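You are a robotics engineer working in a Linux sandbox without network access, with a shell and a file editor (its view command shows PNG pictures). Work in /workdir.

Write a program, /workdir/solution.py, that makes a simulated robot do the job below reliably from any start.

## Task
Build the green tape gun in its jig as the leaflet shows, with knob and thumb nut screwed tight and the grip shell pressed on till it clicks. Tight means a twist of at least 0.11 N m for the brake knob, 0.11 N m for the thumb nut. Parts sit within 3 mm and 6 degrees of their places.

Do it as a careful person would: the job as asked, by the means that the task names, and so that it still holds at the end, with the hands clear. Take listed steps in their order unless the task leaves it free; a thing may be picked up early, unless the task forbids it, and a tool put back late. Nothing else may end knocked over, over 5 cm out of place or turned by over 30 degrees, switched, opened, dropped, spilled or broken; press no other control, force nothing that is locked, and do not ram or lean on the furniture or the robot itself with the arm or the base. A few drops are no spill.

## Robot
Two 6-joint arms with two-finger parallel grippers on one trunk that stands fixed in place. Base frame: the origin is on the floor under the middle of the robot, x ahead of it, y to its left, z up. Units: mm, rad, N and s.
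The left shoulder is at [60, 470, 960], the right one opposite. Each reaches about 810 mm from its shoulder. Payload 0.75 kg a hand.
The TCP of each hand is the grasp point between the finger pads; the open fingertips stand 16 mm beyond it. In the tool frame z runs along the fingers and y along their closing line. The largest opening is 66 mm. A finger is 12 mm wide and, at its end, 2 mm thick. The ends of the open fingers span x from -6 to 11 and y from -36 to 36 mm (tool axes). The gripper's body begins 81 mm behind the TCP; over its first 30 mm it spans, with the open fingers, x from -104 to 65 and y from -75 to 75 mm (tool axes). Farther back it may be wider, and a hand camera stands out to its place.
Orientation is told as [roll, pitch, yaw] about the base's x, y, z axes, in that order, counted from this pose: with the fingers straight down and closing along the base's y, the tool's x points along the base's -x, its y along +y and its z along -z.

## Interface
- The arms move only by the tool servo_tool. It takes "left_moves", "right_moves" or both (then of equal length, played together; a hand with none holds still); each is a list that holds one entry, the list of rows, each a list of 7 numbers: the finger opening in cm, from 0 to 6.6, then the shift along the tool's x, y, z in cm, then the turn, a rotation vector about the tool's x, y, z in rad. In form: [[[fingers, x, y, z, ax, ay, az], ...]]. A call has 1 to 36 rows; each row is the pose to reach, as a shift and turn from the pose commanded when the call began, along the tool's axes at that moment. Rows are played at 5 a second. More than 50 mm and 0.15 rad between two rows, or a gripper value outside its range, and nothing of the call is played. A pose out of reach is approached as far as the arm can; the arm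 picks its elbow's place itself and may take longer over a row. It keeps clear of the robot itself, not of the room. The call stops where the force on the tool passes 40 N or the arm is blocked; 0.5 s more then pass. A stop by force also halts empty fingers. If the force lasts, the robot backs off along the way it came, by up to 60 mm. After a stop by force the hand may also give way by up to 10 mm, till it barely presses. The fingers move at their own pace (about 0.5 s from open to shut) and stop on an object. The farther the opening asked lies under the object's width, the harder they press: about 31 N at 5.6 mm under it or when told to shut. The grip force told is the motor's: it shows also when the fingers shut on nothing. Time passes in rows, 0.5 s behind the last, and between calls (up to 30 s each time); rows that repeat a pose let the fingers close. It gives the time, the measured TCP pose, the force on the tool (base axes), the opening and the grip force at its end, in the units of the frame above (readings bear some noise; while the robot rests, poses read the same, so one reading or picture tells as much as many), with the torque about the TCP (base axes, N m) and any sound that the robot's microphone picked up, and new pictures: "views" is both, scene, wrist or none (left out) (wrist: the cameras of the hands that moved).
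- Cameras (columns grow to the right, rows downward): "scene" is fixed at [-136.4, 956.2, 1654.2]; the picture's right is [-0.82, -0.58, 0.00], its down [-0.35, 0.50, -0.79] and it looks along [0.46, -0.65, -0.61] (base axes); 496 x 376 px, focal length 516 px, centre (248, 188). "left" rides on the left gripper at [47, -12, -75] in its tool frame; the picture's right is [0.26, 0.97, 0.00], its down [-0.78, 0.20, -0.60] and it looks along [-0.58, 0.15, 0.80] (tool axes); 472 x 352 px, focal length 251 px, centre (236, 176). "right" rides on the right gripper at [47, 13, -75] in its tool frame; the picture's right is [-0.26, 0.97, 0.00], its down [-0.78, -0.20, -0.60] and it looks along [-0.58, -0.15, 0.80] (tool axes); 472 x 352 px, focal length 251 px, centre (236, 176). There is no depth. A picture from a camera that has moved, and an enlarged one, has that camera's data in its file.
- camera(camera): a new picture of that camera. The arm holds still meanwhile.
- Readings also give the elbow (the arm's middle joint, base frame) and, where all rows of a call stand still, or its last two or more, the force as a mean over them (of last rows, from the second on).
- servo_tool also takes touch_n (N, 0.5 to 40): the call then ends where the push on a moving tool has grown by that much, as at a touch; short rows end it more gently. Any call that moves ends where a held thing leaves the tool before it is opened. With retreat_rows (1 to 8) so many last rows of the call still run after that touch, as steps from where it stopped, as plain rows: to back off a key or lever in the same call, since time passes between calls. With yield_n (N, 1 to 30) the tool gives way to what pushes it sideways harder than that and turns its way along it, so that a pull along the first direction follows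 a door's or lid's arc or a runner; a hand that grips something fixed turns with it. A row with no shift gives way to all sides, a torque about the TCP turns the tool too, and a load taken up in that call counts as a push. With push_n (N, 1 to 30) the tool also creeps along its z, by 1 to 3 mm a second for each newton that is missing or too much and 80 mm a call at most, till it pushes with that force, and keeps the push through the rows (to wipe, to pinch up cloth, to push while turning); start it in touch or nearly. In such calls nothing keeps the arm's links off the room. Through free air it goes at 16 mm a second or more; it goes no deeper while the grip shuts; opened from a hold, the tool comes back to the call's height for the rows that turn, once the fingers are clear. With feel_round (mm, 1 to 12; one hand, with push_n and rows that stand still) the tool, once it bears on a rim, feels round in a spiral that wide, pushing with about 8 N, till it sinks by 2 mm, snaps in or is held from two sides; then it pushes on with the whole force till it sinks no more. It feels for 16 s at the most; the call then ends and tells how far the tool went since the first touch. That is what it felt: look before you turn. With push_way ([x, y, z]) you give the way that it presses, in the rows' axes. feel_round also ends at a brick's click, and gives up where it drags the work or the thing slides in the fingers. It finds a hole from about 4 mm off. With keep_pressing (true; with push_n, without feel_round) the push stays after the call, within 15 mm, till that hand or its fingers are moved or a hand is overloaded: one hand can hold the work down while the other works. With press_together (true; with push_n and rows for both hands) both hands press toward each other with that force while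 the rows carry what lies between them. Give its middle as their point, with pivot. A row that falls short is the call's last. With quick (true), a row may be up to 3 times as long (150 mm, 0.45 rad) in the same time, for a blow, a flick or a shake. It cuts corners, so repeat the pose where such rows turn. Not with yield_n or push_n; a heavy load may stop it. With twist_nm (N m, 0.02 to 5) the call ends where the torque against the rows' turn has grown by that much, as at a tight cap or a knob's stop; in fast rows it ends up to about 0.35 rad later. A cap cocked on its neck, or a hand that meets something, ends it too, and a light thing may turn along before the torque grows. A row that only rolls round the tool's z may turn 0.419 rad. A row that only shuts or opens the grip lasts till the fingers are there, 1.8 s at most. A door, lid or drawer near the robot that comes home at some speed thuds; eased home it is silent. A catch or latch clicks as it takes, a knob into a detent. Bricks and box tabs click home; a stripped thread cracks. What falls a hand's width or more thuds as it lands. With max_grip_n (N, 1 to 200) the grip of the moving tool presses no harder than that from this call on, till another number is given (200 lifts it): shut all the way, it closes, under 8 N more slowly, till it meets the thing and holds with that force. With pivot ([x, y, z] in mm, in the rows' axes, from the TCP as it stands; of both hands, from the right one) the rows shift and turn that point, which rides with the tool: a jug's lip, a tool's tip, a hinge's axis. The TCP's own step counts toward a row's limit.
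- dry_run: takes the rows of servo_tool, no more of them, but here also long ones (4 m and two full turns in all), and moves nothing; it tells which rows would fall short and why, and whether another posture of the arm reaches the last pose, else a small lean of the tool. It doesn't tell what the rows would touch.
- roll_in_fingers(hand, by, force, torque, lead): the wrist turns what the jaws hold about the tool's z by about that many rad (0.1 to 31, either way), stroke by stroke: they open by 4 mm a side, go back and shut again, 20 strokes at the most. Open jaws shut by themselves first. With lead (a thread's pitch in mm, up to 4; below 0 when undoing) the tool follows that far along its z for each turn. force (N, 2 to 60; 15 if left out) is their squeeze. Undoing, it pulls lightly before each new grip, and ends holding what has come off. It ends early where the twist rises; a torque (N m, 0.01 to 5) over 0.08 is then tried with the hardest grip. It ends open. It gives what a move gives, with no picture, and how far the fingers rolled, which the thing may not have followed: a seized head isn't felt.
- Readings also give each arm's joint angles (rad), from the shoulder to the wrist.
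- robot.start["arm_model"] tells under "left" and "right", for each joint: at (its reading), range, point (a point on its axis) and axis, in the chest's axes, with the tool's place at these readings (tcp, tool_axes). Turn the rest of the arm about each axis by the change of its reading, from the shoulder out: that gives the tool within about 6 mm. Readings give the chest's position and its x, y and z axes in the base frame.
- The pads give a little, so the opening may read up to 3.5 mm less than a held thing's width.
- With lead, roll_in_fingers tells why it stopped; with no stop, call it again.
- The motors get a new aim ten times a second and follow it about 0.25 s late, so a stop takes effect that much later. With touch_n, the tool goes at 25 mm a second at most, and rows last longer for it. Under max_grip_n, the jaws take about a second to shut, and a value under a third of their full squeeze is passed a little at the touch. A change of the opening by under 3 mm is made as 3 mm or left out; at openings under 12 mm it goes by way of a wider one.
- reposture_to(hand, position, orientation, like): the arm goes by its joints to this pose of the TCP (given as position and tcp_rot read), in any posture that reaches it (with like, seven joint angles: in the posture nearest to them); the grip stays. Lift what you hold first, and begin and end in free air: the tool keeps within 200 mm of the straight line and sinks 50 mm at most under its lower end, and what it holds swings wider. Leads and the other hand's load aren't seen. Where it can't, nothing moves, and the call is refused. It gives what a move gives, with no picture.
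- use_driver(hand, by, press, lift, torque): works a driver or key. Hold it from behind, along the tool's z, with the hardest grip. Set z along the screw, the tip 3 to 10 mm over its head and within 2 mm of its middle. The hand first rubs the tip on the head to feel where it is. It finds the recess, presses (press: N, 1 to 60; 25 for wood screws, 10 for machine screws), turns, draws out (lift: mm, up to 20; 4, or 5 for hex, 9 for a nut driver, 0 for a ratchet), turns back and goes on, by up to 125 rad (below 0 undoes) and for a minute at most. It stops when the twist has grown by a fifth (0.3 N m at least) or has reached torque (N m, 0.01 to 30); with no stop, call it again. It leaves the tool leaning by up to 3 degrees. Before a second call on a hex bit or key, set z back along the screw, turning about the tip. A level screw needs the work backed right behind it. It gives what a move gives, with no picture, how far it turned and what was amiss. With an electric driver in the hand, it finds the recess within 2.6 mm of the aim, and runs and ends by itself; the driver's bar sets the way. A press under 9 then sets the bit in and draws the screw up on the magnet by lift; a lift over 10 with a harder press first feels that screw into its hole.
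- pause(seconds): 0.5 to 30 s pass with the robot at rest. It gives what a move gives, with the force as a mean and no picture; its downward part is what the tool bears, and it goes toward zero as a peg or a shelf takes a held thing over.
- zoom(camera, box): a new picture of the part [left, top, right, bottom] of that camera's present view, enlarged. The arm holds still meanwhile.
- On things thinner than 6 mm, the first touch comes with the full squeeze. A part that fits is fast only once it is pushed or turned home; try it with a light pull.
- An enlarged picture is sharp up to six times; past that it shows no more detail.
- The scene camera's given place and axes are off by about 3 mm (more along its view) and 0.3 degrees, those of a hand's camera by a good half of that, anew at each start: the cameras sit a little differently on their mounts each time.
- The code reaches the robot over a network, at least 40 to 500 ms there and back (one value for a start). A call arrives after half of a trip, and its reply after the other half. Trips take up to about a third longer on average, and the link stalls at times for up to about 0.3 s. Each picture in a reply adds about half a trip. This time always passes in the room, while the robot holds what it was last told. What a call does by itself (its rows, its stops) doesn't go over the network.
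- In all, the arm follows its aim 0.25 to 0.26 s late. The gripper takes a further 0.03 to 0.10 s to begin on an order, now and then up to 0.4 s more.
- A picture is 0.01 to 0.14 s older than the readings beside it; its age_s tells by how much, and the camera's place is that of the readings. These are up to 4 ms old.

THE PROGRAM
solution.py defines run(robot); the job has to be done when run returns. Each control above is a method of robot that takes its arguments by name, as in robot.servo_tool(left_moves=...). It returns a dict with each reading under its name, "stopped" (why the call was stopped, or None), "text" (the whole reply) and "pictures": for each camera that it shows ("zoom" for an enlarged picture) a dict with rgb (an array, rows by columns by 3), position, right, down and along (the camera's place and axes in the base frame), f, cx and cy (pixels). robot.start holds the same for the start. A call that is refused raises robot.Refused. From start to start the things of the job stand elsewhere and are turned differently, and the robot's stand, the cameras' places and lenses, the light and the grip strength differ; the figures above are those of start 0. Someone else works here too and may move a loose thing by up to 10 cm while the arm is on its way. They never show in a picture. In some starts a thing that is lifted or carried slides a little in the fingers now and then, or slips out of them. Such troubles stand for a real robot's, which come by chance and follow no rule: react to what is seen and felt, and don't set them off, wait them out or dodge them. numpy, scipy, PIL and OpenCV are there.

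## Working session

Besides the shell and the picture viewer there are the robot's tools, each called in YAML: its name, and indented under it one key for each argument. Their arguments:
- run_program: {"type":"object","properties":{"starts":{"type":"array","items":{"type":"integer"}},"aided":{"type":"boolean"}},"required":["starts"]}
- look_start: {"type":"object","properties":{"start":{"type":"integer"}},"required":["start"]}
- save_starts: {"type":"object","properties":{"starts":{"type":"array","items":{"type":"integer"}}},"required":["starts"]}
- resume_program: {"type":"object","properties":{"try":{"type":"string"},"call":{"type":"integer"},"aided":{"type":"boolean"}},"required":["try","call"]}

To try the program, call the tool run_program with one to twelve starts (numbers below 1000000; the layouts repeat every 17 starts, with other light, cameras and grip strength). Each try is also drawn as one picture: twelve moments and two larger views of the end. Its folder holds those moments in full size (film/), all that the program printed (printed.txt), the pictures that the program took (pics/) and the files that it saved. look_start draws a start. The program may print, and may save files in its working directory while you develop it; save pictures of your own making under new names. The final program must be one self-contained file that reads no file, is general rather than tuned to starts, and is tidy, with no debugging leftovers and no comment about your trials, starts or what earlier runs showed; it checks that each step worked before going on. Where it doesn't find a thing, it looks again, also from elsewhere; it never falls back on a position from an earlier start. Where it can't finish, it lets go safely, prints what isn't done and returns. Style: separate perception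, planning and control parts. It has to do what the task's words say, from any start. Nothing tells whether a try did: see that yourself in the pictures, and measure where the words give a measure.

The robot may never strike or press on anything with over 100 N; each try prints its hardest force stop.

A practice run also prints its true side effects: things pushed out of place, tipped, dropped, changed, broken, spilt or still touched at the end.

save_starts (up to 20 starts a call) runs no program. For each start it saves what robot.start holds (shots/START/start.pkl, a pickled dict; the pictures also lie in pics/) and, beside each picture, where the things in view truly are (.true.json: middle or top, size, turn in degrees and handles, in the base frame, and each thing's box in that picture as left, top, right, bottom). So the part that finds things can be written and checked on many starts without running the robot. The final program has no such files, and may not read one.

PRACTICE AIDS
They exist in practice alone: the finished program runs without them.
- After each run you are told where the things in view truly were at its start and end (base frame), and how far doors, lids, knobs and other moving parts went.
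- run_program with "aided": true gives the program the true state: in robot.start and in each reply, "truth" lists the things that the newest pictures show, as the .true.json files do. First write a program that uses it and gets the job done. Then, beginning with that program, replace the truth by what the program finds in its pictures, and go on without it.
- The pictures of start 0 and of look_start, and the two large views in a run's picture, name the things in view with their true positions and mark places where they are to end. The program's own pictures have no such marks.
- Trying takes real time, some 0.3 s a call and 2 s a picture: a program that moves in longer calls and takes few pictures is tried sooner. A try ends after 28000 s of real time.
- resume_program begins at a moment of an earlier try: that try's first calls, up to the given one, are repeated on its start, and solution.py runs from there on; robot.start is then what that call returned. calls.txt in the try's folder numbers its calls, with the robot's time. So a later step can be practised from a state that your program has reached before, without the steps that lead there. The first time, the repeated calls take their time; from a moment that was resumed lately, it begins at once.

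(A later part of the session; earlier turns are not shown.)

```bash
cd /workdir; cat src/30_fit.py src/35_search.py
```

```text
# ======================================================================
# Perception: fitting models to the edges in pictures
# ======================================================================


def certainty(mm, degrees):
    """An information matrix from standard deviations along the work's axes."""
    spread = np.r_[np.broadcast_to(mm, 3), np.radians(np.broadcast_to(degrees, 3))]
    return np.diag(1.0 / spread ** 2)


# Shades of each colour against the board's wood: brightness, red over green and
# green over blue, then their spreads (hundredths of a natural logarithm).
SHADES = {
    "wood": [(-75, 0, 4, 47, 3, 8), (-20, 0, 1, 25, 3, 4), (0, 0, 0, 12, 2, 3)],
    "table": [(-114, -27, -42, 23, 4, 3), (-56, -21, -38, 23, 3, 3), (-106, -14, -29, 60, 5, 7)],
    "green": [(-96, -83, 32, 30, 25, 9), (-45, -92, 23, 15, 10, 5), (-20, -55, 12, 25, 18, 9)],
    "red": [(-118, 89, -2, 29, 17, 9), (-117, 68, 14, 18, 12, 5), (-46, 82, -9, 20, 19, 8)],
    "yellow": [(-55, 8, 110, 35, 3, 16), (-19, 7, 90, 17, 3, 18), (10, 4, 40, 20, 3, 15)],
    "brass": [(-90, 10, 51, 52, 6, 20), (-33, 9, 62, 33, 3, 8), (38, -2, 0, 16, 4, 24)],
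    "black": [(-202, -6, -25, 17, 4, 5), (-150, -2, -5, 40, 4, 10), (-99, -13, -25, 49, 3, 3)],
    "rubber": [(-144, -1, 1, 25, 3, 7), (-102, -8, -16, 39, 5, 6), (-65, -12, -25, 21, 2, 3)],
    "white": [(-41, -2, -2, 25, 3, 6), (-2, -6, -13, 15, 2, 3), (21, -9, -19, 18, 2, 4)],
    "felt": [(-65, -9, -11, 25, 3, 4), (3, -8, -15, 22, 4, 5), (21, -10, -16, 9, 2, 2)],
}
TINT_AXES = np.array([[1, 1, 1], [3, -3, 0], [0, 3, -3]], np.float32) / 3
TINT_LOW, TINT_STEP, TINT_COUNT = np.float32([-260, -140, -60]), np.float32([10, 2, 2]), (34, 141, 106)


def colour_tables():
    """For every tint, the log odds of each colour against the board and the table."""
    axes = [low + step * np.arange(count) for low, step, count in zip(TINT_LOW, TINT_STEP, TINT_COUNT)]
    density = {name: 0.0 for name in SHADES}
    for name, shades in SHADES.items():
        for shade in shades:
            bells = [np.exp(-0.5 * ((axis - mean) / spread) ** 2) / spread
                     for axis, mean, spread in zip(axes, shade[:3], shade[3:])]
            density[name] += np.einsum("i,j,k->ijk", *bells).ravel()
    ground = 0.4 * (density["wood"] + density["table"]) + 0.02 * sum(density.values())
    return {name: np.float32(np.clip(np.log((density[name] + 1e-6) / (ground + 3e-6)), -2, 2)) for name in SHADES}


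COLOUR_ODDS = colour_tables()


class Placed:
    """A camera or a body: its pose, and what was believed of it beforehand."""

    def __init__(self, pose, prior=None, mesh=None, name=""):
        self.pose = pose.copy()
        self.expected = pose.copy()
        self.prior = prior
        self.mesh = mesh
        self.name = name
        self.spread = None


class Shot:
    """One picture, with the camera it was taken by."""

    def __init__(self, picture, camera):
        self.height, self.width = picture["rgb"].shape[:2]
        self.f = picture["f"]
        self.middle = np.array([picture["cx"], picture["cy"]]) - 0.5
        self.camera = camera
        self.log = np.log(picture["rgb"].astype(np.float32) + 18.0)
        self.free = np.ones((self.height, self.width), np.uint8)
        self.blockers = []
        self.fields = {}
        self.wood = None

    def cover(self, solids):
        """Leave out the pixels behind solids given in the camera's frame."""
        for solid in solids:
            for band in zip(solid.rings, solid.rings[1:]):
                outline = cv2.convexHull(np.round(self.project(np.concatenate(band))).astype(np.int32))
                cv2.fillConvexPoly(self.free, outline, 0)
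        size = 2 * int(1.5 + self.f / 200) + 1
        self.free = cv2.erode(self.free, np.ones((size, size), np.uint8))

    def project(self, points):
        """Pixels of points given in the camera's frame."""
        return self.f * points[..., :2] / np.maximum(points[..., 2:], 1.0) + self.middle

    def pixels(self, points):
        """Pixels of points given in the work's frame."""
        return self.project(apply(inverse(self.camera.pose), points))

    def rays(self, pixels):
        pixels = np.asarray(pixels, float)
        return np.concatenate([(pixels - self.middle) / self.f, np.ones(pixels.shape[:-1] + (1,))], -1)

    def inside(self, pixels, margin=3):
        bounded = np.clip(pixels, margin, np.array([self.width, self.height]) - 1 - margin)
        whole = np.round(bounded).astype(int)
        return (bounded == pixels).all(-1) & (self.free[whole[..., 1], whole[..., 0]] > 0)

    def edge_field(self, blur):
        """How surely an edge runs through each pixel, with its direction doubled."""
        if blur not in self.fields:
            smooth = cv2.GaussianBlur(self.log, (0, 0), 0.9)
            gx, gy = cv2.Sobel(smooth, -1, 1, 0) / 8, cv2.Sobel(smooth, -1, 0, 1) / 8
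            xx, yy, xy = (gx * gx).sum(2), (gy * gy).sum(2), (gx * gy).sum(2)
            field = np.dstack([xx - yy, 2 * xy]) * (self.free / (xx + yy + 0.002))[..., None]
            self.fields[blur] = cv2.GaussianBlur(field, (0, 0), blur)
        return self.fields[blur]

    def wood_tint(self, where=True):
        """The tint of the wood in this picture, or None if little of it shows."""
        tints = cv2.blur(self.log, (3, 3)) @ TINT_AXES.T
        woody = (np.abs(tints - [5.0, 0.05, 0.25]) < [0.6, 0.09, 0.11]).all(2) & (self.free > 0) & where
        return np.percentile(tints[woody], [60, 50, 50], axis=0).diagonal() if woody.sum() > 1500 else None

    def tints(self):
        if "tints" not in self.fields:
            self.fields["tints"] = cv2.GaussianBlur(self.log, (0, 0), 0.8) @ TINT_AXES.T - np.float32(self.wood)
        return self.fields["tints"]

    def colour_odds(self, colour):
        """For each pixel, the log odds of that colour against the background."""
        if colour not in self.fields:
            cells = np.round((100 * self.tints() - TINT_LOW) / TINT_STEP).astype(int)
            cells = np.ravel_multi_index(np.moveaxis(cells, -1, 0), TINT_COUNT, mode="clip")
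            self.fields[colour] = COLOUR_ODDS[colour][cells] * self.free
        return self.fields[colour]

    def sweep(self, image, points, centres):
        """The image's values at the points, shifted by each of the centres (camera's frame)."""
        x, y, z = np.float32(centres).T[:, :, None] + np.float32(points).T[:, None]
        z = np.float32(self.f) / np.maximum(z, 1)
        return cv2.remap(image, x * z + np.float32(self.middle[0]), y * z + np.float32(self.middle[1]), cv2.INTER_LINEAR)

    def edge_normals(self, points, tangents):
        """Pixels and doubled normals of edge points given in the camera's frame."""
        pixels = self.project(points)
        dx, dy = np.moveaxis(unit(self.project(points + 0.1 * tangents) - pixels), -1, 0)
        return pixels, np.stack([dy * dy - dx * dx, -2 * dx * dy], -1)

    def relative(self, body):
        return inverse(self.camera.pose) @ body.pose

    def sample(self, image, pixels, border=cv2.BORDER_CONSTANT):
        places = pixels.reshape(len(pixels), -1, 2).astype(np.float32)
        values = cv2.remap(image, places, None, cv2.INTER_LINEAR, borderMode=border)
        return values.reshape(pixels.shape[:-1] + image.shape[2:])


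def cast(shot, rays, bodies):
    """Depth, body and colour of the first surface along each ray."""
    depth = np.full(len(rays), np.inf)
    owner = np.full(len(rays), -1)
    colour = np.zeros(len(rays), int)
    directions = unit(rays)
    for number, body in enumerate(bodies):
        pose, mesh = shot.relative(body), body.mesh
        centre = apply(pose, mesh.centre)
        near = np.flatnonzero(centre @ centre - np.maximum(directions @ centre, 0) ** 2 < mesh.radius ** 2)
        if not len(near):
            continue
        a, b, c = apply(pose, mesh.corners)[mesh.triangles].transpose(1, 0, 2)
        walls = np.array([np.cross(b, a), np.cross(c, b), np.cross(a, c)])
        volume = (walls[0] * c).sum(1)
        facing = np.flatnonzero(volume > 0)
        walls = walls[:, facing]
        some = rays[near].astype(np.float32)
        hit = some @ walls[0].T.astype(np.float32) >= 0
        hit &= some @ walls[1].T.astype(np.float32) >= 0
        hit &= some @ walls[2].T.astype(np.float32) >= 0
        ray, face = np.nonzero(hit)
        reach = volume[facing][face] / np.maximum((rays[near][ray] * walls.sum(0)[face]).sum(1), 1e-9)
        order = np.argsort(-reach)
        ray, face, reach = near[ray[order]], facing[face[order]], reach[order]
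        nearer = reach < depth[ray]
        ray = ray[nearer]
        depth[ray], owner[ray], colour[ray] = reach[nearer], number, mesh.colours[face[nearer]]
    return depth, owner, colour


def visible_edges(shot, body, others, spacing=5.0, limit=450):
    """Indices of the body's edge points that show in the shot, and their spacing in pixels."""
    pose, mesh = shot.relative(body), body.mesh
    ids = mesh.edges_facing(inverse(pose)[:3, 3])
    points = apply(pose, mesh.points[ids])
    pixels = shot.project(points)
    keep = shot.inside(pixels) & (points[:, 2] > 20)
    ids, points, pixels = ids[keep], points[keep], pixels[keep]
    while True:
        cells = (pixels // spacing).astype(int) @ [1, 1000]
        kept = np.unique(cells, return_index=True)[1]
        if len(kept) <= 2 * limit:
            break
        spacing *= 1.3
    ids, points = ids[kept], points[kept]
    depth = cast(shot, points / points[:, 2:], [body] + shot.blockers + [b for b in others if b is not body])[0]
    return ids[depth > points[:, 2] - 1.2], spacing


class Trace:
    """The picture's edges found beside a body's projected edge points."""

    PEAKS = 4

    def __init__(self, shot, body, others, reach, limit=450):
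        self.shot, self.body = shot, body
        self.ids, self.spacing = visible_edges(shot, body, others, limit=limit)
        self.points = body.mesh.points[self.ids]
        self.support = np.zeros(len(self.ids))
        if not len(self.ids):
            return
        pose = shot.relative(body)
        self.pixels = shot.project(apply(pose, self.points))
        along = unit(shot.project(apply(pose, self.points + 0.1 * body.mesh.tangents[self.ids])) - self.pixels)
        self.across = along[:, ::-1] * [1, -1]
        steps = np.arange(-int(reach) - 3, int(reach) + 4)
        line = self.pixels[:, None] + steps[:, None] * self.across[:, None]
        band = line[:, :, None] + np.array([-2.0, -1.0, 0.0, 1.0, 2.0])[:, None] * along[:, None, None]
        profile = shot.sample(shot.log, band, cv2.BORDER_REPLICATE).mean(2)
        slope = gaussian_filter1d(profile, 1.0, axis=1, order=1)
        grey = slope.mean(2)
        strength = np.sqrt(grey ** 2 + 2.0 * ((slope - grey[..., None]) ** 2).sum(2))
        left, mid, right = strength[:, :-2], strength[:, 1:-1], strength[:, 2:]
        peak = (mid > left) & (mid >= right) & shot.inside(line[:, 1:-1], 1)
        offset = steps[1:-1] + 0.5 * (left - right) / np.minimum(left - 2 * mid + right, -1e-9)
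        weight = peak * mid ** 2 / (mid ** 2 + 0.035 ** 2)
        rank = np.argsort(-weight * np.exp(-0.5 * (steps[1:-1] / reach) ** 2), axis=1)[:, :self.PEAKS]
        self.weights = np.take_along_axis(weight, rank, 1)
        self.offsets = np.clip(np.take_along_axis(offset, rank, 1), -reach - 3, reach + 3)
        self.equations(1.0)

    def equations(self, blur):
        """Weighted residuals (pixels) and their gradients by the body's place."""
        shot = self.shot
        world = apply(self.body.pose, self.points)
        local = apply(inverse(shot.camera.pose), world)
        moved = ((shot.project(local) - self.pixels) * self.across).sum(1)
        misses = self.offsets - moved[:, None]
        odds = self.weights * np.exp(-0.5 * (misses / blur) ** 2)
        total = odds.sum(1)
        self.support = total / (total + 0.15)
        residual = (odds * misses).sum(1) / (total + 1e-12)
        depth = np.maximum(local[:, 2:], 1.0)
        slope = np.c_[self.across, -(self.across * local[:, :2]).sum(1, keepdims=True) / depth] * shot.f / depth
        return world, slope @ shot.camera.pose[:3, :3].T, residual, self.support


def adjust(traces, blurs):
    """Move every camera and body that has a prior so that the edges agree."""
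    traces = [t for t in traces if len(t.ids)]
    free = list({id(n): n for t in traces for n in (t.body, t.shot.camera) if n.prior is not None}.values())
    slots = {id(n): slice(6 * i, 6 * i + 6) for i, n in enumerate(free)}
    for blur in blurs:
        normal, pull = np.zeros((6 * len(free),) * 2), np.zeros(6 * len(free))
        for node in free:
            normal[slots[id(node)], slots[id(node)]] = node.prior
            pull[slots[id(node)]] = node.prior @ difference(node.expected, node.pose)
        for trace in traces:
            world, slope, residual, weight = trace.equations(blur)
            rows = np.zeros((len(world), len(pull)))
            for node, sign in ((trace.body, 1), (trace.shot.camera, -1)):
                if id(node) in slots:
                    rows[:, slots[id(node)]] = sign * np.c_[slope, np.cross(world - node.pose[:3, 3], slope)]
            weighted = rows * (weight / (2.0 + blur ** 2))[:, None]
            normal += weighted.T @ rows
            pull += weighted.T @ residual
        if not free:
            return
        step = np.linalg.solve(normal, pull)
        for node in free:
            node.pose = nudged(node.pose, step[slots[id(node)]])
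    for node in free:
        node.spread = np.linalg.inv(normal)[slots[id(node)], slots[id(node)]]


def fit(shots, bodies, others=(), reach=10.0, limit=450):
    """Fit from coarse to fine; returns the last traces."""
    everything = list(bodies) + [b for b in others if b not in bodies]
    while True:
        traces = [Trace(s, b, everything, reach, limit) for s in shots for b in bodies]
        last = reach <= 3.0
        adjust(traces, np.geomspace(reach / 2, 0.8 if last else reach / 4.5, 5))
        if last:
            return traces
        reach = max(reach / 2, 3.0)


def swing_camera(shot, bodies, degrees):
    """Turn a roughly known camera to where most of the bodies' edges match."""
    points, tangents = [], []
    for body in bodies:
        ids, pose = visible_edges(shot, body, bodies, limit=200)[0], shot.relative(body)
        points.append(apply(pose, body.mesh.points[ids]))
        tangents.append(body.mesh.tangents[ids] @ pose[:3, :3].T)
    points, tangents = np.concatenate(points), np.concatenate(tangents)
    if len(points) < 20:
        return
    middle = unit(unit(points).mean(0))
    across = unit(np.cross([0, 1, 0], middle))
    axes = np.array([across, np.cross(middle, across), middle])
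    for span, step, blur in ((degrees, 0.8, 2.5), (0.8, 0.27, 1.0)):
        steps = np.arange(-span, span + 0.01, step)
        turns = Rotation.from_rotvec(grid(steps, steps, steps[::2]) @ axes, degrees=True).as_matrix()
< truncated lines 302-331 >
    ahead = rows[:, 2:] + columns[:, 2] > 20
    values = shot.sweep(image, columns, rows)
    values[~ahead] = 0
    return values


def plan_cells(points):
    """Columns and rows of points in a plan view, as OpenCV wants them."""
    return np.round((points[..., 1::-1] - [PLAN_Y[0], PLAN_X[0]]) / PLAN_STEP).astype(np.int32)


def plan_vote(shots, images, z):
    """The mean of the images over the shots that see each cell, shrunk where few do."""
    seen = sum(plan_view(shot, shot.free, z).astype(np.float32) for shot in shots)
    return sum(plan_view(shot, image, z) for shot, image in zip(shots, images)) / (seen + 1)


def disc(diameter):
    return cv2.getStructuringElement(cv2.MORPH_ELLIPSE, (2 * int(diameter / 2) + 1,) * 2)


def find_leaflet(shots):
    """The leaflet's stand as a wedge rising from its front edge; None if there is none."""
    bright = [np.float32((s.tints()[..., 0] > -0.75) & (np.abs(s.tints()[..., 2] + 0.18) < 0.1)) * s.free for s in shots]
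    paper = np.uint8(plan_vote(shots, bright, TABLE_TOP) > 0.3)
    paper[PLAN_X < BOARD[0] / 2] = 0
    paper = cv2.morphologyEx(cv2.morphologyEx(paper, cv2.MORPH_CLOSE, np.ones((1, 9))), cv2.MORPH_OPEN, np.ones((1, 21)))
    _, labels, stats, _ = cv2.connectedComponentsWithStats(paper)
    if len(stats) < 2 or stats[1:, cv2.CC_STAT_AREA].max() * PLAN_STEP ** 2 < 8000:
        return None
    paper = labels == 1 + stats[1:, cv2.CC_STAT_AREA].argmax()
    front = np.c_[PLAN_X[paper.argmax(0)] - PLAN_STEP / 2, PLAN_Y][paper.any(0)]
    near = front[:, 0] < np.median(front[:, 0]) + 25
    for tolerance in (20, 10, 8):
        line = np.polyfit(front[near, 1], front[near, 0], 1)
        near = np.abs(np.polyval(line, front[:, 1]) - front[:, 0]) < tolerance
    low, high = front[near, 1].min() - 3, front[near, 1].max() + 3
    section = np.array([[0, 0], [230, 0], [230, 290]])
    pose = rigid(rot_z(-np.degrees(np.arctan(line[0]))) @ rot_x(90), [np.polyval(line, high), high, TABLE_TOP])
    return Placed(pose, None, Mesh([prism(section, 0, high - low, "paper", False)]), "leaflet")


def find_clutter(shots, bodies):
    """Plan of other things that stand beside the board, known by their warm colours."""
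    images = []
    for shot in shots:
        tints = shot.tints()
        warm = np.float32((tints[..., 0] > -1.75) & ((tints[..., 2] > -0.06) | (tints[..., 1] > 0.1))) * shot.free
        for body in bodies:
            corners = apply(shot.relative(body), body.mesh.corners)
            if corners[:, 2].min() > 20:
                cv2.fillConvexPoly(warm, cv2.convexHull(np.int32(shot.project(corners))), 0)
        images.append(warm)
    clutter = np.uint8(np.maximum(plan_vote(shots, images, 0), plan_vote(shots, images, 20)) > 0.48)
    return cv2.morphologyEx(clutter, cv2.MORPH_OPEN, disc(5))


def find_board(shots):
    """The board's rough pose, from its wood and the frame's green handle; None if not seen."""
    step, half = 6.0, 66
    xs, ys = np.arange(-640, 640, step), np.arange(-760, 760, step)
    view = np.zeros((len(xs), len(ys), 2), np.float32)
    for shot in shots:
        view[..., 0] += plan_view(shot, np.sign(shot.colour_odds("wood")), 0, xs, ys)
        view[..., 1] += plan_view(shot, np.maximum(shot.colour_odds("green"), 0), HANDLE[2, 3], xs, ys)
    best = (0.0, None)
    for yaw in np.arange(0, 360, 3.0):
        pattern = np.zeros((2 * half + 1, 2 * half + 1, 2), np.float32)
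        for outline, weights in ((rectangle(BOARD[0] + 50, BOARD[1] + 50), (-1, 0)), (rectangle(*BOARD[:2]), (1, 0)),
                                 (frame_solids()[0].rings[0, :, :2], (-2, 0)),
                                 (apply(HANDLE, level(rectangle(130, 50), 0))[:, :2], (0, 3))):
            corners = outline @ rot_z(yaw)[:2, :2].T / step + half
            cv2.fillPoly(pattern, [np.round(corners[:, ::-1]).astype(np.int32)], weights)
        scores = cv2.matchTemplate(view, pattern, cv2.TM_CCORR)
        i, j = np.unravel_index(scores.argmax(), scores.shape)
        if scores[i, j] > best[0]:
            best = (scores[i, j], rigid(rot_z(yaw), [xs[i + half], ys[j + half], 0]))
    return best[1] if best[0] * step ** 2 > 0.3 * BOARD[0] * BOARD[1] else None


def edge_evidence(shot, mesh, turn, centres, blur=1.6):
    """Length of matching edges (mm) for the turned mesh with its centre at each place."""
    view = inverse(shot.camera.pose)
    centres, turn = apply(view, centres), view[:3, :3] @ turn
    middle = centres.mean(0)
    facing = mesh.edges_facing(mesh.centre - middle @ turn)
    ids = thinned(facing, 100)
    points = (mesh.points[ids] - mesh.centre) @ turn.T
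    normals = shot.edge_normals(points + middle, mesh.tangents[ids] @ turn.T)[1]
    values = shot.sweep(shot.edge_field(blur), points, centres)
    return values.reshape(len(centres), -1) @ np.float32(normals).ravel() * len(facing) * mesh.spacing / len(ids)


def colour_evidence(shot, part, turn, centres):
    """Area of matching colour, over the part's radius so that it weighs like edges do."""
    view = inverse(shot.camera.pose)
    centres, turn = apply(view, centres), view[:3, :3] @ turn
    shares = -part.patch_normals @ (unit(centres.mean(0)) @ turn)
    facing = np.flatnonzero(shares > 0.1)
    if not len(facing):
        return np.zeros(len(centres))
    ids = thinned(facing, 60)
    odds = shot.sweep(shot.colour_odds(part.colour), (part.patches[ids] - part.mesh.centre) @ turn.T, centres)
    return odds @ shares[ids] * part.patch_area * len(facing) / len(ids) / part.mesh.radius


def resting_turns(part):
    """Rotations in which a part may lie: on any face, level or propped up."""
    if part.round:
        ups = [rot_y(-tilt)[:, 2] for tilt in np.arange(0, 91 if len(part.twins) > 1 else 181, 15)]
    else:
        broad = np.eye(3)[np.ptp(part.mesh.corners, axis=0).argmin()]
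        ups = [rotation_between(UP, broad) @ rot_z(turn) @ rot_y(tilt) @ UP
               for tilt, step in ((16, 60), (31, 45)) for turn in range(0, 360, step)]
        for up in np.r_[np.eye(3), -np.eye(3)]:
            if not any(np.allclose(twin[:3, :3] @ up, other) for twin in part.twins for other in ups):
                ups.append(up)
    step = min(30.0, np.degrees(12.0 / part.mesh.radius))
    return [rot_z(yaw) @ rotation_between(up, UP) for up in ups
            for yaw in ([0] if part.round and abs(up[2]) > 0.99 else np.arange(0, 360, step))]


def best_views(shots, point, count):
    """Near shots that see the point, from directions as different as can be."""
    left = [s for s in shots if s.inside(s.pixels(point), 8) and apply(inverse(s.camera.pose), point)[2] > 40]
    chosen = []
    while left and len(chosen) < count:
        def worth(shot):
            sight = shot.camera.pose[:3, 3] - point
            apart = min([angle_between(sight, s.camera.pose[:3, 3] - point) for s in chosen] + [25])
            around = shot.inside(shot.pixels(point + level(circle(25, sides=8), 0))).mean()
            return (5 + apart) * around ** 2 * np.sqrt(shot.f) / np.linalg.norm(sight)
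        chosen.append(max(left, key=worth))
        left.remove(chosen[-1])
    return chosen


def likely_places(part, shots, others, count):
    """Places over the table where a patch of the part's colour and size shows best."""
    explained = np.zeros((len(PLAN_X), len(PLAN_Y)), np.uint8)
    alike = [COLOUR_NAMES.index(name) for group in ALIKE if part.colour in group for name in group]
    for other in others:
        faces = np.isin(other.mesh.colours, alike) | (other.name == "leaflet")
        for corners in plan_cells(apply(other.pose, other.mesh.corners))[other.mesh.triangles[faces]]:
            cv2.fillConvexPoly(explained, corners, 1)
    explained = cv2.dilate(explained, disc(3)) > 0
    images = [np.maximum(shot.colour_odds(part.colour), -0.5) for shot in shots]
    width = np.sort(np.ptp(part.mesh.corners, axis=0))[1] / PLAN_STEP
    levels = np.arange(TABLE_TOP + 7, part.height + 10, max(10.0, part.height / 4))
    layers = []
    for z in levels:
        odds = plan_vote(shots, images, z)
        around = cv2.GaussianBlur(np.maximum(odds, 0), (0, 0), 1.2 * part.mesh.radius / PLAN_STEP)
        layers.append(cv2.GaussianBlur(np.where(explained, np.minimum(odds, -0.2), odds), (0, 0), width / 3) - 1.3 * around)
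    odds, places = np.max(layers, 0), []
    odds[PLAN_X > 230] = odds[:, np.abs(PLAN_Y) > 530] = -1
    while len(places) < count and odds.max() > -0.05:
        i, j = np.unravel_index(odds.argmax(), odds.shape)
        places.append(np.array([PLAN_X[i], PLAN_Y[j], levels[np.argmax([layer[i, j] for layer in layers])]]))
        cv2.circle(odds, (int(j), int(i)), int((part.mesh.radius + 10) / PLAN_STEP), -1.0, -1)
    return places


def appraise(part, body, shots, others):
    """How much speaks for the part being there, and the share of its edges that are found."""
    traces = [Trace(shot, body, others, 3, 150) for shot in shots]
    total = 0.0
    for shot, trace in zip(shots, traces):
        if not len(trace.ids):
            continue
        scale = np.linalg.norm(shot.relative(body)[:3, 3]) / shot.f
        low, high = trace.pixels.min(0) - 6 / scale, trace.pixels.max(0) + 6 / scale
        pixels = grid(*np.linspace(low, high, 26).T)
        _, owner, colour = cast(shot, shot.rays(pixels), [body] + shot.blockers + list(others))
        odds = shot.sample(shot.colour_odds(part.colour), pixels)
        own = (owner == 0) & (colour == COLOUR_NAMES.index(part.colour))
        beside = (owner != 0) & (colour != COLOUR_NAMES.index(part.colour))
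        matching = odds[own].sum() - 0.4 * np.maximum(odds[beside], 0).sum()
        total += matching * np.prod(high - low) / len(pixels) * scale ** 2 / part.mesh.radius
        total += 3 * (trace.support - 0.55).sum() * trace.spacing * scale
    return total, support_of(traces)


def settle_on(part, body, shots, others, reach=6):
    """Fit a loose part; of two poses that match alike, the level one is kept."""
    fit(shots, [body], others, reach, 150)
    results = [(*appraise(part, body, shots, others), body)]
    face = np.abs(body.pose[2, :3]).argmax()
    lying = part.round and face != 2
    up = body.pose[:3, :3] @ (body.pose[2, :3] * [1, 1, 0] if lying else np.eye(3)[face] * body.pose[2, face])
    if angle_between(up, UP) < 20:
        centre = apply(body.pose, part.mesh.centre)
        turn = rotation_between(up, UP) @ body.pose[:3, :3]
        flat = Placed(rigid(turn, centre - turn @ part.mesh.centre), certainty(4, [0.2, 0.2, 10]), part.mesh, part.name)
        fit(shots, [flat], others, 4, 150)
        score, support = appraise(part, flat, shots, others)
        results.append((score + 0.03 * abs(score), support, flat))
    score, support, body = max(results, key=lambda result: result[0])
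    return score + 0.04 * abs(score) * body.pose[2, 2] * (len(part.twins) == 1), support, body


def rank_turns(part, shots, trials, blur):
    """For each (turn, centres), the best centre; sorted by evidence, level poses favoured."""
    ranked = []
    for turn, centres in trials:
        scores = sum(colour_evidence(shot, part, turn, centres) + blur * edge_evidence(shot, part.mesh, turn, centres, blur)
                     for shot in shots)
        ranked.append((scores.max() + 0.1 * abs(scores.max()) * is_level(turn), turn, centres[scores.argmax()]))
    return sorted(ranked, key=lambda entry: -entry[0])


def is_level(turn):
    return np.abs(turn[2]).max() > 0.99


def search_near(part, shots, place, others, span, turns):
    """The best pose for a part lying within span of the place: (score, support, body)."""
    mesh = part.mesh
    steps = np.linspace(-span, span, 2 * int(span / max(4.5, mesh.radius / 10)) + 1)
    floor = grid(place[0] + steps, place[1] + steps, [TABLE_TOP, 0])
    ranked = rank_turns(part, shots[:3], [(turn, floor - UP * ((mesh.corners - mesh.centre) @ turn[2]).min())
                                          for turn in turns], 3.0)
    cube = grid(*[np.linspace(-1, 1, 5)] * 3) * [5, 5, 8]
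    ranked = rank_turns(part, shots, [(turn, centre + cube) for _, turn, centre in ranked[:4 + len(turns) // 12]], 1.6)
    bodies = [Placed(rigid(turn, centre - turn @ mesh.centre), certainty(5, 10), mesh, part.name)
              for _, turn, centre in ranked[:2]]
    return max((settle_on(part, body, shots, others) for body in bodies), key=lambda entry: entry[0])


def search_fully(part, shots, place, others, span):
    """Like search_near, in every resting turn and either way up."""
    results = [search_near(part, shots, place, others, span, resting_turns(part))]
    centre = apply(results[0][2].pose, part.mesh.centre)
    if not is_level(results[0][2].pose[:3, :3]):
        results.append(search_near(part, shots, centre, others, 14, [t for t in resting_turns(part) if is_level(t)]))
    best = max(results, key=lambda entry: entry[0])
    results += [settle_on(part, body, shots, others, 4) for body in look_alikes(part, best[2])]
    return max(results, key=lambda entry: entry[0])


def look_alikes(part, body):
    """The same body end over end, where that makes a difference."""
    middle = rigid(None, part.mesh.centre)
    turns = [] if len(part.twins) > 1 else [rot_x(180)] if part.round else [rot_x(180), rot_y(180), rot_z(180)]
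    return [Placed(body.pose @ middle @ rigid(turn) @ inverse(middle), certainty(3, 8), part.mesh, part.name)
            for turn in turns]


def find_part(part, shots, others):
    """Look for a part all over the table; None if nothing matches well."""
    level_turns = [turn for turn in resting_turns(part) if is_level(turn)]
    span, glances = 8 + 0.3 * part.mesh.radius, []
    for place in likely_places(part, shots, others, 3 if part.mesh.radius > 45 else 6):
        views = best_views(shots, place, 4)
        if views:
            score, _, body = search_near(part, views, place, others, span, level_turns)
            glances.append((score / (len(views) + 0.7), place, views))
    glances.sort(key=lambda entry: -entry[0])
    results = []
    for glance, place, views in glances[:2]:
        if not results or glance > 0.6 * results[0][0]:
            score, support, body = search_fully(part, views, place, others, span)
            results.append((score / (len(views) + 0.7), support, body))
    _, support, body = max(results, key=lambda entry: entry[0], default=(0, 0, None))
    return body if support > 0.5 else None


def fit_mount(mount, views):
    """Fit a camera's place on its hand to the fingers in (picture, opening) pairs."""
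    pairs = [(Shot(picture, mount), Placed(np.eye(4), None, Mesh(finger_solids(opening)))) for picture, opening in views]
    shifts = grid(*[np.arange(-6, 6.1, 1.0)] * 3)
    scores = sum(edge_evidence(shot, body.mesh, np.eye(3), body.mesh.centre - shifts) for shot, body in pairs)
    mount.pose = shifted(mount.pose, shifts[scores.argmax()])
    for reach in (5, 3):
        adjust([Trace(shot, body, [], reach) for shot, body in pairs], np.geomspace(reach / 2, 0.8, 5))
```

```bash
cd /workdir; cat src/37_measure.py src/40_calibration.py src/45_scene.py
```

```text
# ======================================================================
# Perception: measuring a part from close by
# ======================================================================

Match = namedtuple("Match", "pose support score")


def is_sure(match):
    return match.support > 0.5 and match.score > 0


def refit(part, pose, shots, others, spread, reach=14):
    """The part's pose near the given one, fitted in the wide shot and then in all."""
    body = Placed(pose, spread, part.mesh, part.name)
    fit(shots[:1], [body], others, reach)
    fit(shots, [body], others, 5)
    score, support = appraise(part, body, shots, others)
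    return Match(body.pose, support, score / part.mesh.radius / len(shots))


def best_match(matches):
    return max(matches, key=lambda match: match.score)


def measure_lying(part, pose, shots, others):
    """A part that should lie at the pose, though it may be the other way up or a little off."""
    matches = [refit(part, pose, shots, others, certainty(2.5, 3))]
    matches += [refit(part, body.pose, shots, others, certainty(2.5, 3))
                for body in look_alikes(part, Placed(matches[0].pose))]
    if best_match(matches).support < 0.72:
        body = search_fully(part, shots, apply(pose, part.mesh.centre), others, 18)[2]
        matches.append(refit(part, body.pose, shots, others, certainty(2.5, 3), 6))
    return best_match(matches)


def measure_held(part, hand, held, shots, others):
    """A held part, which may have slid along the fingers or swung between them."""
    matches = [refit(part, hand @ held, shots, others, certainty(2.5, 6))]
    if matches[0].support < 0.72:
        pinch = rigid(None, FINGERTIP - 5 * UP)
        slides = grid(np.arange(-16, 17, 2), [0], np.arange(-12, 21, 2)) @ hand[:3, :3].T
        poses = [hand @ pinch @ rigid(rot_y(swing)) @ inverse(pinch) @ start
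                 for start in (held, squared(part, held)) for swing in range(-90, 91, 6)]
        ranked = rank_turns(part, shots, [(pose[:3, :3], apply(pose, part.mesh.centre) + slides) for pose in poses], 2.0)
        matches += [refit(part, rigid(turn, centre - turn @ part.mesh.centre), shots, others, certainty(2.5, 6), 8)
                    for _, turn, centre in ranked[:3]]
    return best_match(matches)


def squared(part, held):
    """The held part turned about the pinch until its nearest faces lie flat on the pads."""
    closing = held[1, :3]
    faces = [UP, unit(closing * [1, 1, 0])] if part.round else np.eye(3)
    face = max(faces, key=lambda face: abs(face @ closing))
    pinch = rigid(None, FINGERTIP - 5 * UP)
    turn = rotation_between(held[:3, :3] @ face * np.sign(face @ closing), [0, 1, 0])
    return pinch @ rigid(turn) @ inverse(pinch) @ held


def measure_offered(part, pose, hand, shots, others):
    """A part in the other hand, whose place is known to some millimetres only."""
    shifts = grid(*[np.arange(-9, 9.1, 1.5)] * 3)
    centre = apply(pose, part.mesh.centre)
    shift = rank_turns(part, shots, [(pose[:3, :3], centre + shifts)], 2.0)[0][2] - centre
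    matches = []
    for offset in (np.zeros(3), shift):
        matches.append(refit(part, shifted(pose, offset), shots, others, certainty(3, 3), 10))
    return best_match(matches)


def measure_seated(part, seat, shots, others):
    """A part that should be on its post, at whatever height."""
    heights = np.outer(np.arange(-2, ENTRY[part.name] - part.seat[2, 3] + 2), UP)
    centre = apply(seat, part.mesh.centre)
    rise = rank_turns(part, shots, [(seat[:3, :3], centre + heights)], 1.6)[0][2] - centre
    return best_match(refit(part, shifted(seat, offset), shots, others, certainty([0.7, 0.7, 3], 2), 6)
                      for offset in (np.zeros(3), rise))
SIDES = ("left", "right")


def opposite(side):
    return SIDES[1 - SIDES.index(side)]


class Calibration:
    """Where the hands truly are, learnt from what their cameras see of the work.

    The unknowns are the base's place and, for each arm, the joints' zeros,
    their bending under load and the place of the TCP.
    """

    ARM_SPREAD = np.r_[np.radians([1, 1, 1, 2, 2, 2]), np.radians([0, 1.5, 2, 6, 6, 0]), 1.5, 1.5, 1.5]
    SPREAD = np.r_[30, 30, 10, np.radians([0.3, 0.3, 3]), ARM_SPREAD, ARM_SPREAD]
    SCATTER = np.linalg.inv(certainty(1.0, 0.25))

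    def __init__(self, start):
        self.linkages = {side: Linkage(side, start) for side in SIDES}
        self.mounts = {side: Placed(CAMERA_MOUNTS[side], certainty(1.5, 0.25)) for side in SIDES}
        self.anchor(rigid(None, [530.0, 0.0, BOARD_TOP]))

    def anchor(self, board):
        """Start afresh from a rough pose of the board in the base frame."""
        self.board = board
        self.values = np.zeros(len(self.SPREAD))
        self.covariance = np.eye(len(self.SPREAD))
        self.sightings = []

    def _unpack(self, side, values):
        values = (self.values if values is None else values) * self.SPREAD
        own = values[6:].reshape(2, -1)[SIDES.index(side)]
        return inverse(nudged(self.board, values[:6])), own[:6], own[6:12], rigid(None, own[12:])

    @property
    def base(self):
        return self._unpack(SIDES[0], None)[0]

    def tool(self, side, joints, values=None):
        base, zeros, bending, tip = self._unpack(side, values)
        linkage = self.linkages[side]
        return base @ linkage.forward(joints + zeros + bending * linkage.loads(joints)) @ tip

    def joints(self, side, poses, near=None):
        """The readings at which the hand truly has these poses."""
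        base, zeros, bending, tip = self._unpack(side, None)
        linkage = self.linkages[side]
        joints = linkage.solve(inverse(base) @ poses @ inverse(tip), near) - zeros
        return joints - bending * linkage.loads(joints)

    def _slopes(self, side, joints):
        """Camera poses at the readings, and their twists by each unknown."""
        poses = np.array([self.tool(side, joints, self.values + step) @ self.mounts[side].pose
                          for step in np.r_[np.zeros((1, len(self.values))), 1e-3 * np.eye(len(self.values))]])
        turn = poses[1:, ..., :3, :3] @ np.swapaxes(poses[0, ..., :3, :3], -1, -2)
        twists = np.concatenate([poses[1:, ..., :3, 3] - poses[0, ..., :3, 3], turn[..., [2, 0, 1], [1, 2, 0]]], -1)
        return poses[0], np.moveaxis(twists, 0, -1) / 1e-3

    def camera(self, side, joints):
        pose, slopes = self._slopes(side, joints)
        return Placed(pose, np.linalg.inv(slopes @ self.covariance @ slopes.T + 2 * self.SCATTER))

    def learn(self, side, joints, camera):
        """Take in a camera whose pose was fitted to the work."""
        seen = np.linalg.inv(camera.spread) - camera.prior + certainty(100, 30)
        pose = nudged(camera.pose, np.linalg.solve(seen, camera.prior @ difference(camera.pose, camera.expected)))
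        self.sightings.append((side, joints, pose, np.linalg.inv(np.linalg.inv(seen) + self.SCATTER)))
        for _ in range(3 if len(self.sightings) < 12 else 1):
            self._solve()

    def _solve(self):
        normal, pull = np.eye(len(self.values)), -self.values
        for side in SIDES:
            own = [s[1:] for s in self.sightings if s[0] == side]
            if not own:
                continue
            poses, slopes = self._slopes(side, np.array([s[0] for s in own]))
            for (_, seen, weight), pose, slope in zip(own, poses, slopes):
                miss = difference(seen, pose)
                expected = np.linalg.inv(np.linalg.inv(weight) + slope @ self.covariance @ slope.T)
                weight = weight / (1 + miss @ expected @ miss / 25)
                normal += slope.T @ weight @ slope
                pull = pull + slope.T @ weight @ miss
        self.covariance = np.linalg.inv(normal)
        self.values = self.values + self.covariance @ pull


class Scene:
    """What is known to be where on the table."""

    def __init__(self):
        self.frame = Placed(np.eye(4), certainty([0.6, 0.6, 0.05], [0.03, 0.03, 0.5]), FRAME_MESH, "frame")
        self.fixed = [Placed(np.eye(4), None, BOARD_MESH, "board"), self.frame]
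        self.bodies = {body.name: body for body in self.fixed}
        self.clutter = np.zeros((0, 3))

    def put(self, part, pose):
        self.bodies[part.name] = Placed(pose, None, part.mesh, part.name)

    def seat(self, part):
        """The part's place on the frame, which has a little play in its jig."""
        return self.frame.pose @ part.seat

    def others(self, name=None):
        return [body for body in self.bodies.values() if body.name != name]

    def clouds(self, without=None):
        """Points on everything that stands above the table and the board."""
        clouds = [apply(body.pose, body.mesh.cloud) for body in self.others(without) if body.name != "board"]
        return clouds + [BOARD_MESH.cloud[BOARD_MESH.cloud[:, 2] > 1], self.clutter]

    def note_surroundings(self, shots):
        """Find the leaflet, which the search for parts has to leave out."""
        leaflet = find_leaflet(shots)
        if leaflet is not None:
            self.bodies[leaflet.name] = leaflet

    def note_clutter(self, shots):
        """Put walls round the unknown things that stand beside the board."""
        plan = find_clutter(shots, self.others())
        plan[np.ix_(np.abs(PLAN_X) < BOARD[0] / 2 + 25, np.abs(PLAN_Y) < BOARD[1] / 2 + 25)] = 0
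        plan[PLAN_X < 0] = 0
        rows, columns = np.nonzero(plan - cv2.erode(plan, disc(3)))
        outline = np.c_[PLAN_X[rows], PLAN_Y[columns]]
        self.clutter = np.concatenate([level(outline, z) for z in np.arange(TABLE_TOP, 80, 6)])


class Eyes:
    """Takes pictures with the hands' cameras and works out where they were taken from."""

    def __init__(self, robot, calibration, scene):
        self.robot, self.calibration, self.scene = robot, calibration, scene
        self.woods = {side: np.array([5.0, 0.05, 0.25]) for side in SIDES}

    def picture(self, side):
        return self.robot.camera(camera=side)["pictures"][side]

    def enlarged(self, side, shot, focus, radius):
        """A zoom on the ball round the focus, or None if it fills the picture anyway."""
        size = np.array([shot.width, shot.height])
        half = size / size[1] * max(shot.f * radius / np.linalg.norm(focus - shot.camera.pose[:3, 3]), size[1] / 10)
        if half[1] > 0.38 * size[1]:
            return None
        centre = np.clip(shot.pixels(focus), half, size - half)
        box = np.round(np.r_[centre - half, centre + half]).astype(int).tolist()
        return self.robot.zoom(camera=side, box=box)["pictures"]["zoom"]

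    def shot(self, side, picture, camera, width):
        shot = Shot(picture, camera)
        shot.cover([solid.moved(inverse(self.calibration.mounts[side].pose)) for solid in finger_solids(width)])
        shot.wood = self.woods[side]
        return shot

    def register(self, side, joints, shots):
        """Fit the shots' common camera to the board and the frame; True if they showed well."""
        camera = shots[0].camera
        frame = self.scene.frame.pose
        doubt = np.degrees(np.sqrt(np.trace(np.linalg.inv(camera.prior)[3:, 3:])))
        if doubt > 1:
            swing_camera(shots[0], self.scene.fixed, min(7, 2.5 * doubt))
        traces = fit(shots[:1], self.scene.fixed, self.scene.others(), 8)
        if len(shots) > 1:
            traces = fit(shots, self.scene.fixed, self.scene.others(), 4)
        if support_of(traces) < 0.5 or sum(len(trace.ids) for trace in traces) < 40:
            camera.pose, self.scene.frame.pose = camera.expected, frame
            return False
        self.calibration.learn(side, joints, camera)
        return True

    def orient(self, views):
        """Learn the cameras' mounts and the board's place from a first tour; no shots if it was not found."""
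        for side in SIDES:
            own = [(picture, width) for hand, picture, _, width in views if hand == side]
            fit_mount(self.calibration.mounts[side], own)
            tints = [self.shot(side, picture, None, width).wood_tint() for picture, width in own]
            tints = [tint for tint in tints if tint is not None]
            if tints:
                self.woods[side] = np.median(tints, axis=0)
        board = find_board([self.shot(side, picture, self.calibration.camera(side, joints), width)
                            for side, picture, joints, width in views])
        if board is None:
            return []
        self.calibration.anchor(self.calibration.board @ board)
        shots = self.placed_shots(views)
        return shots if len(self.calibration.sightings) >= len(views) / 2 else []

    def placed_shots(self, views):
        """Shots of a tour's views, each fitted to the work where that shows in it."""
        shots = [self.shot(side, picture, None, width) for side, picture, _, width in views]
        unplaced = list(zip(shots, views))[::-1]
        for _ in range(2):
            for entry in list(unplaced):
                shot, (side, _, joints, _) = entry
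                shot.camera = self.calibration.camera(side, joints)
                if self.register(side, joints, [shot]):
                    unplaced.remove(entry)
        for shot in shots:
            shot.camera.prior = None
        return shots

    def look(self, arm, focus=None, radius=None, blockers=()):
        """Shots from where the arm is, enlarged round the focus too; tells the arm where it truly is."""
        side = arm.side
        camera = self.calibration.camera(side, arm.joints)
        shots = [self.shot(side, self.picture(side), camera, arm.width)]
        zoom = None if focus is None else self.enlarged(side, shots[0], focus, radius)
        if zoom is not None:
            shots.append(self.shot(side, zoom, camera, arm.width))
        for shot in shots:
            shot.blockers = list(blockers)
        self.register(side, arm.joints, shots)
        arm.seen_at(camera.pose @ inverse(self.calibration.mounts[side].pose))
        camera.prior = None
        for shot in shots:
            shot.blockers = [body for body in blockers if body.name not in PARTS]
        return shots
```

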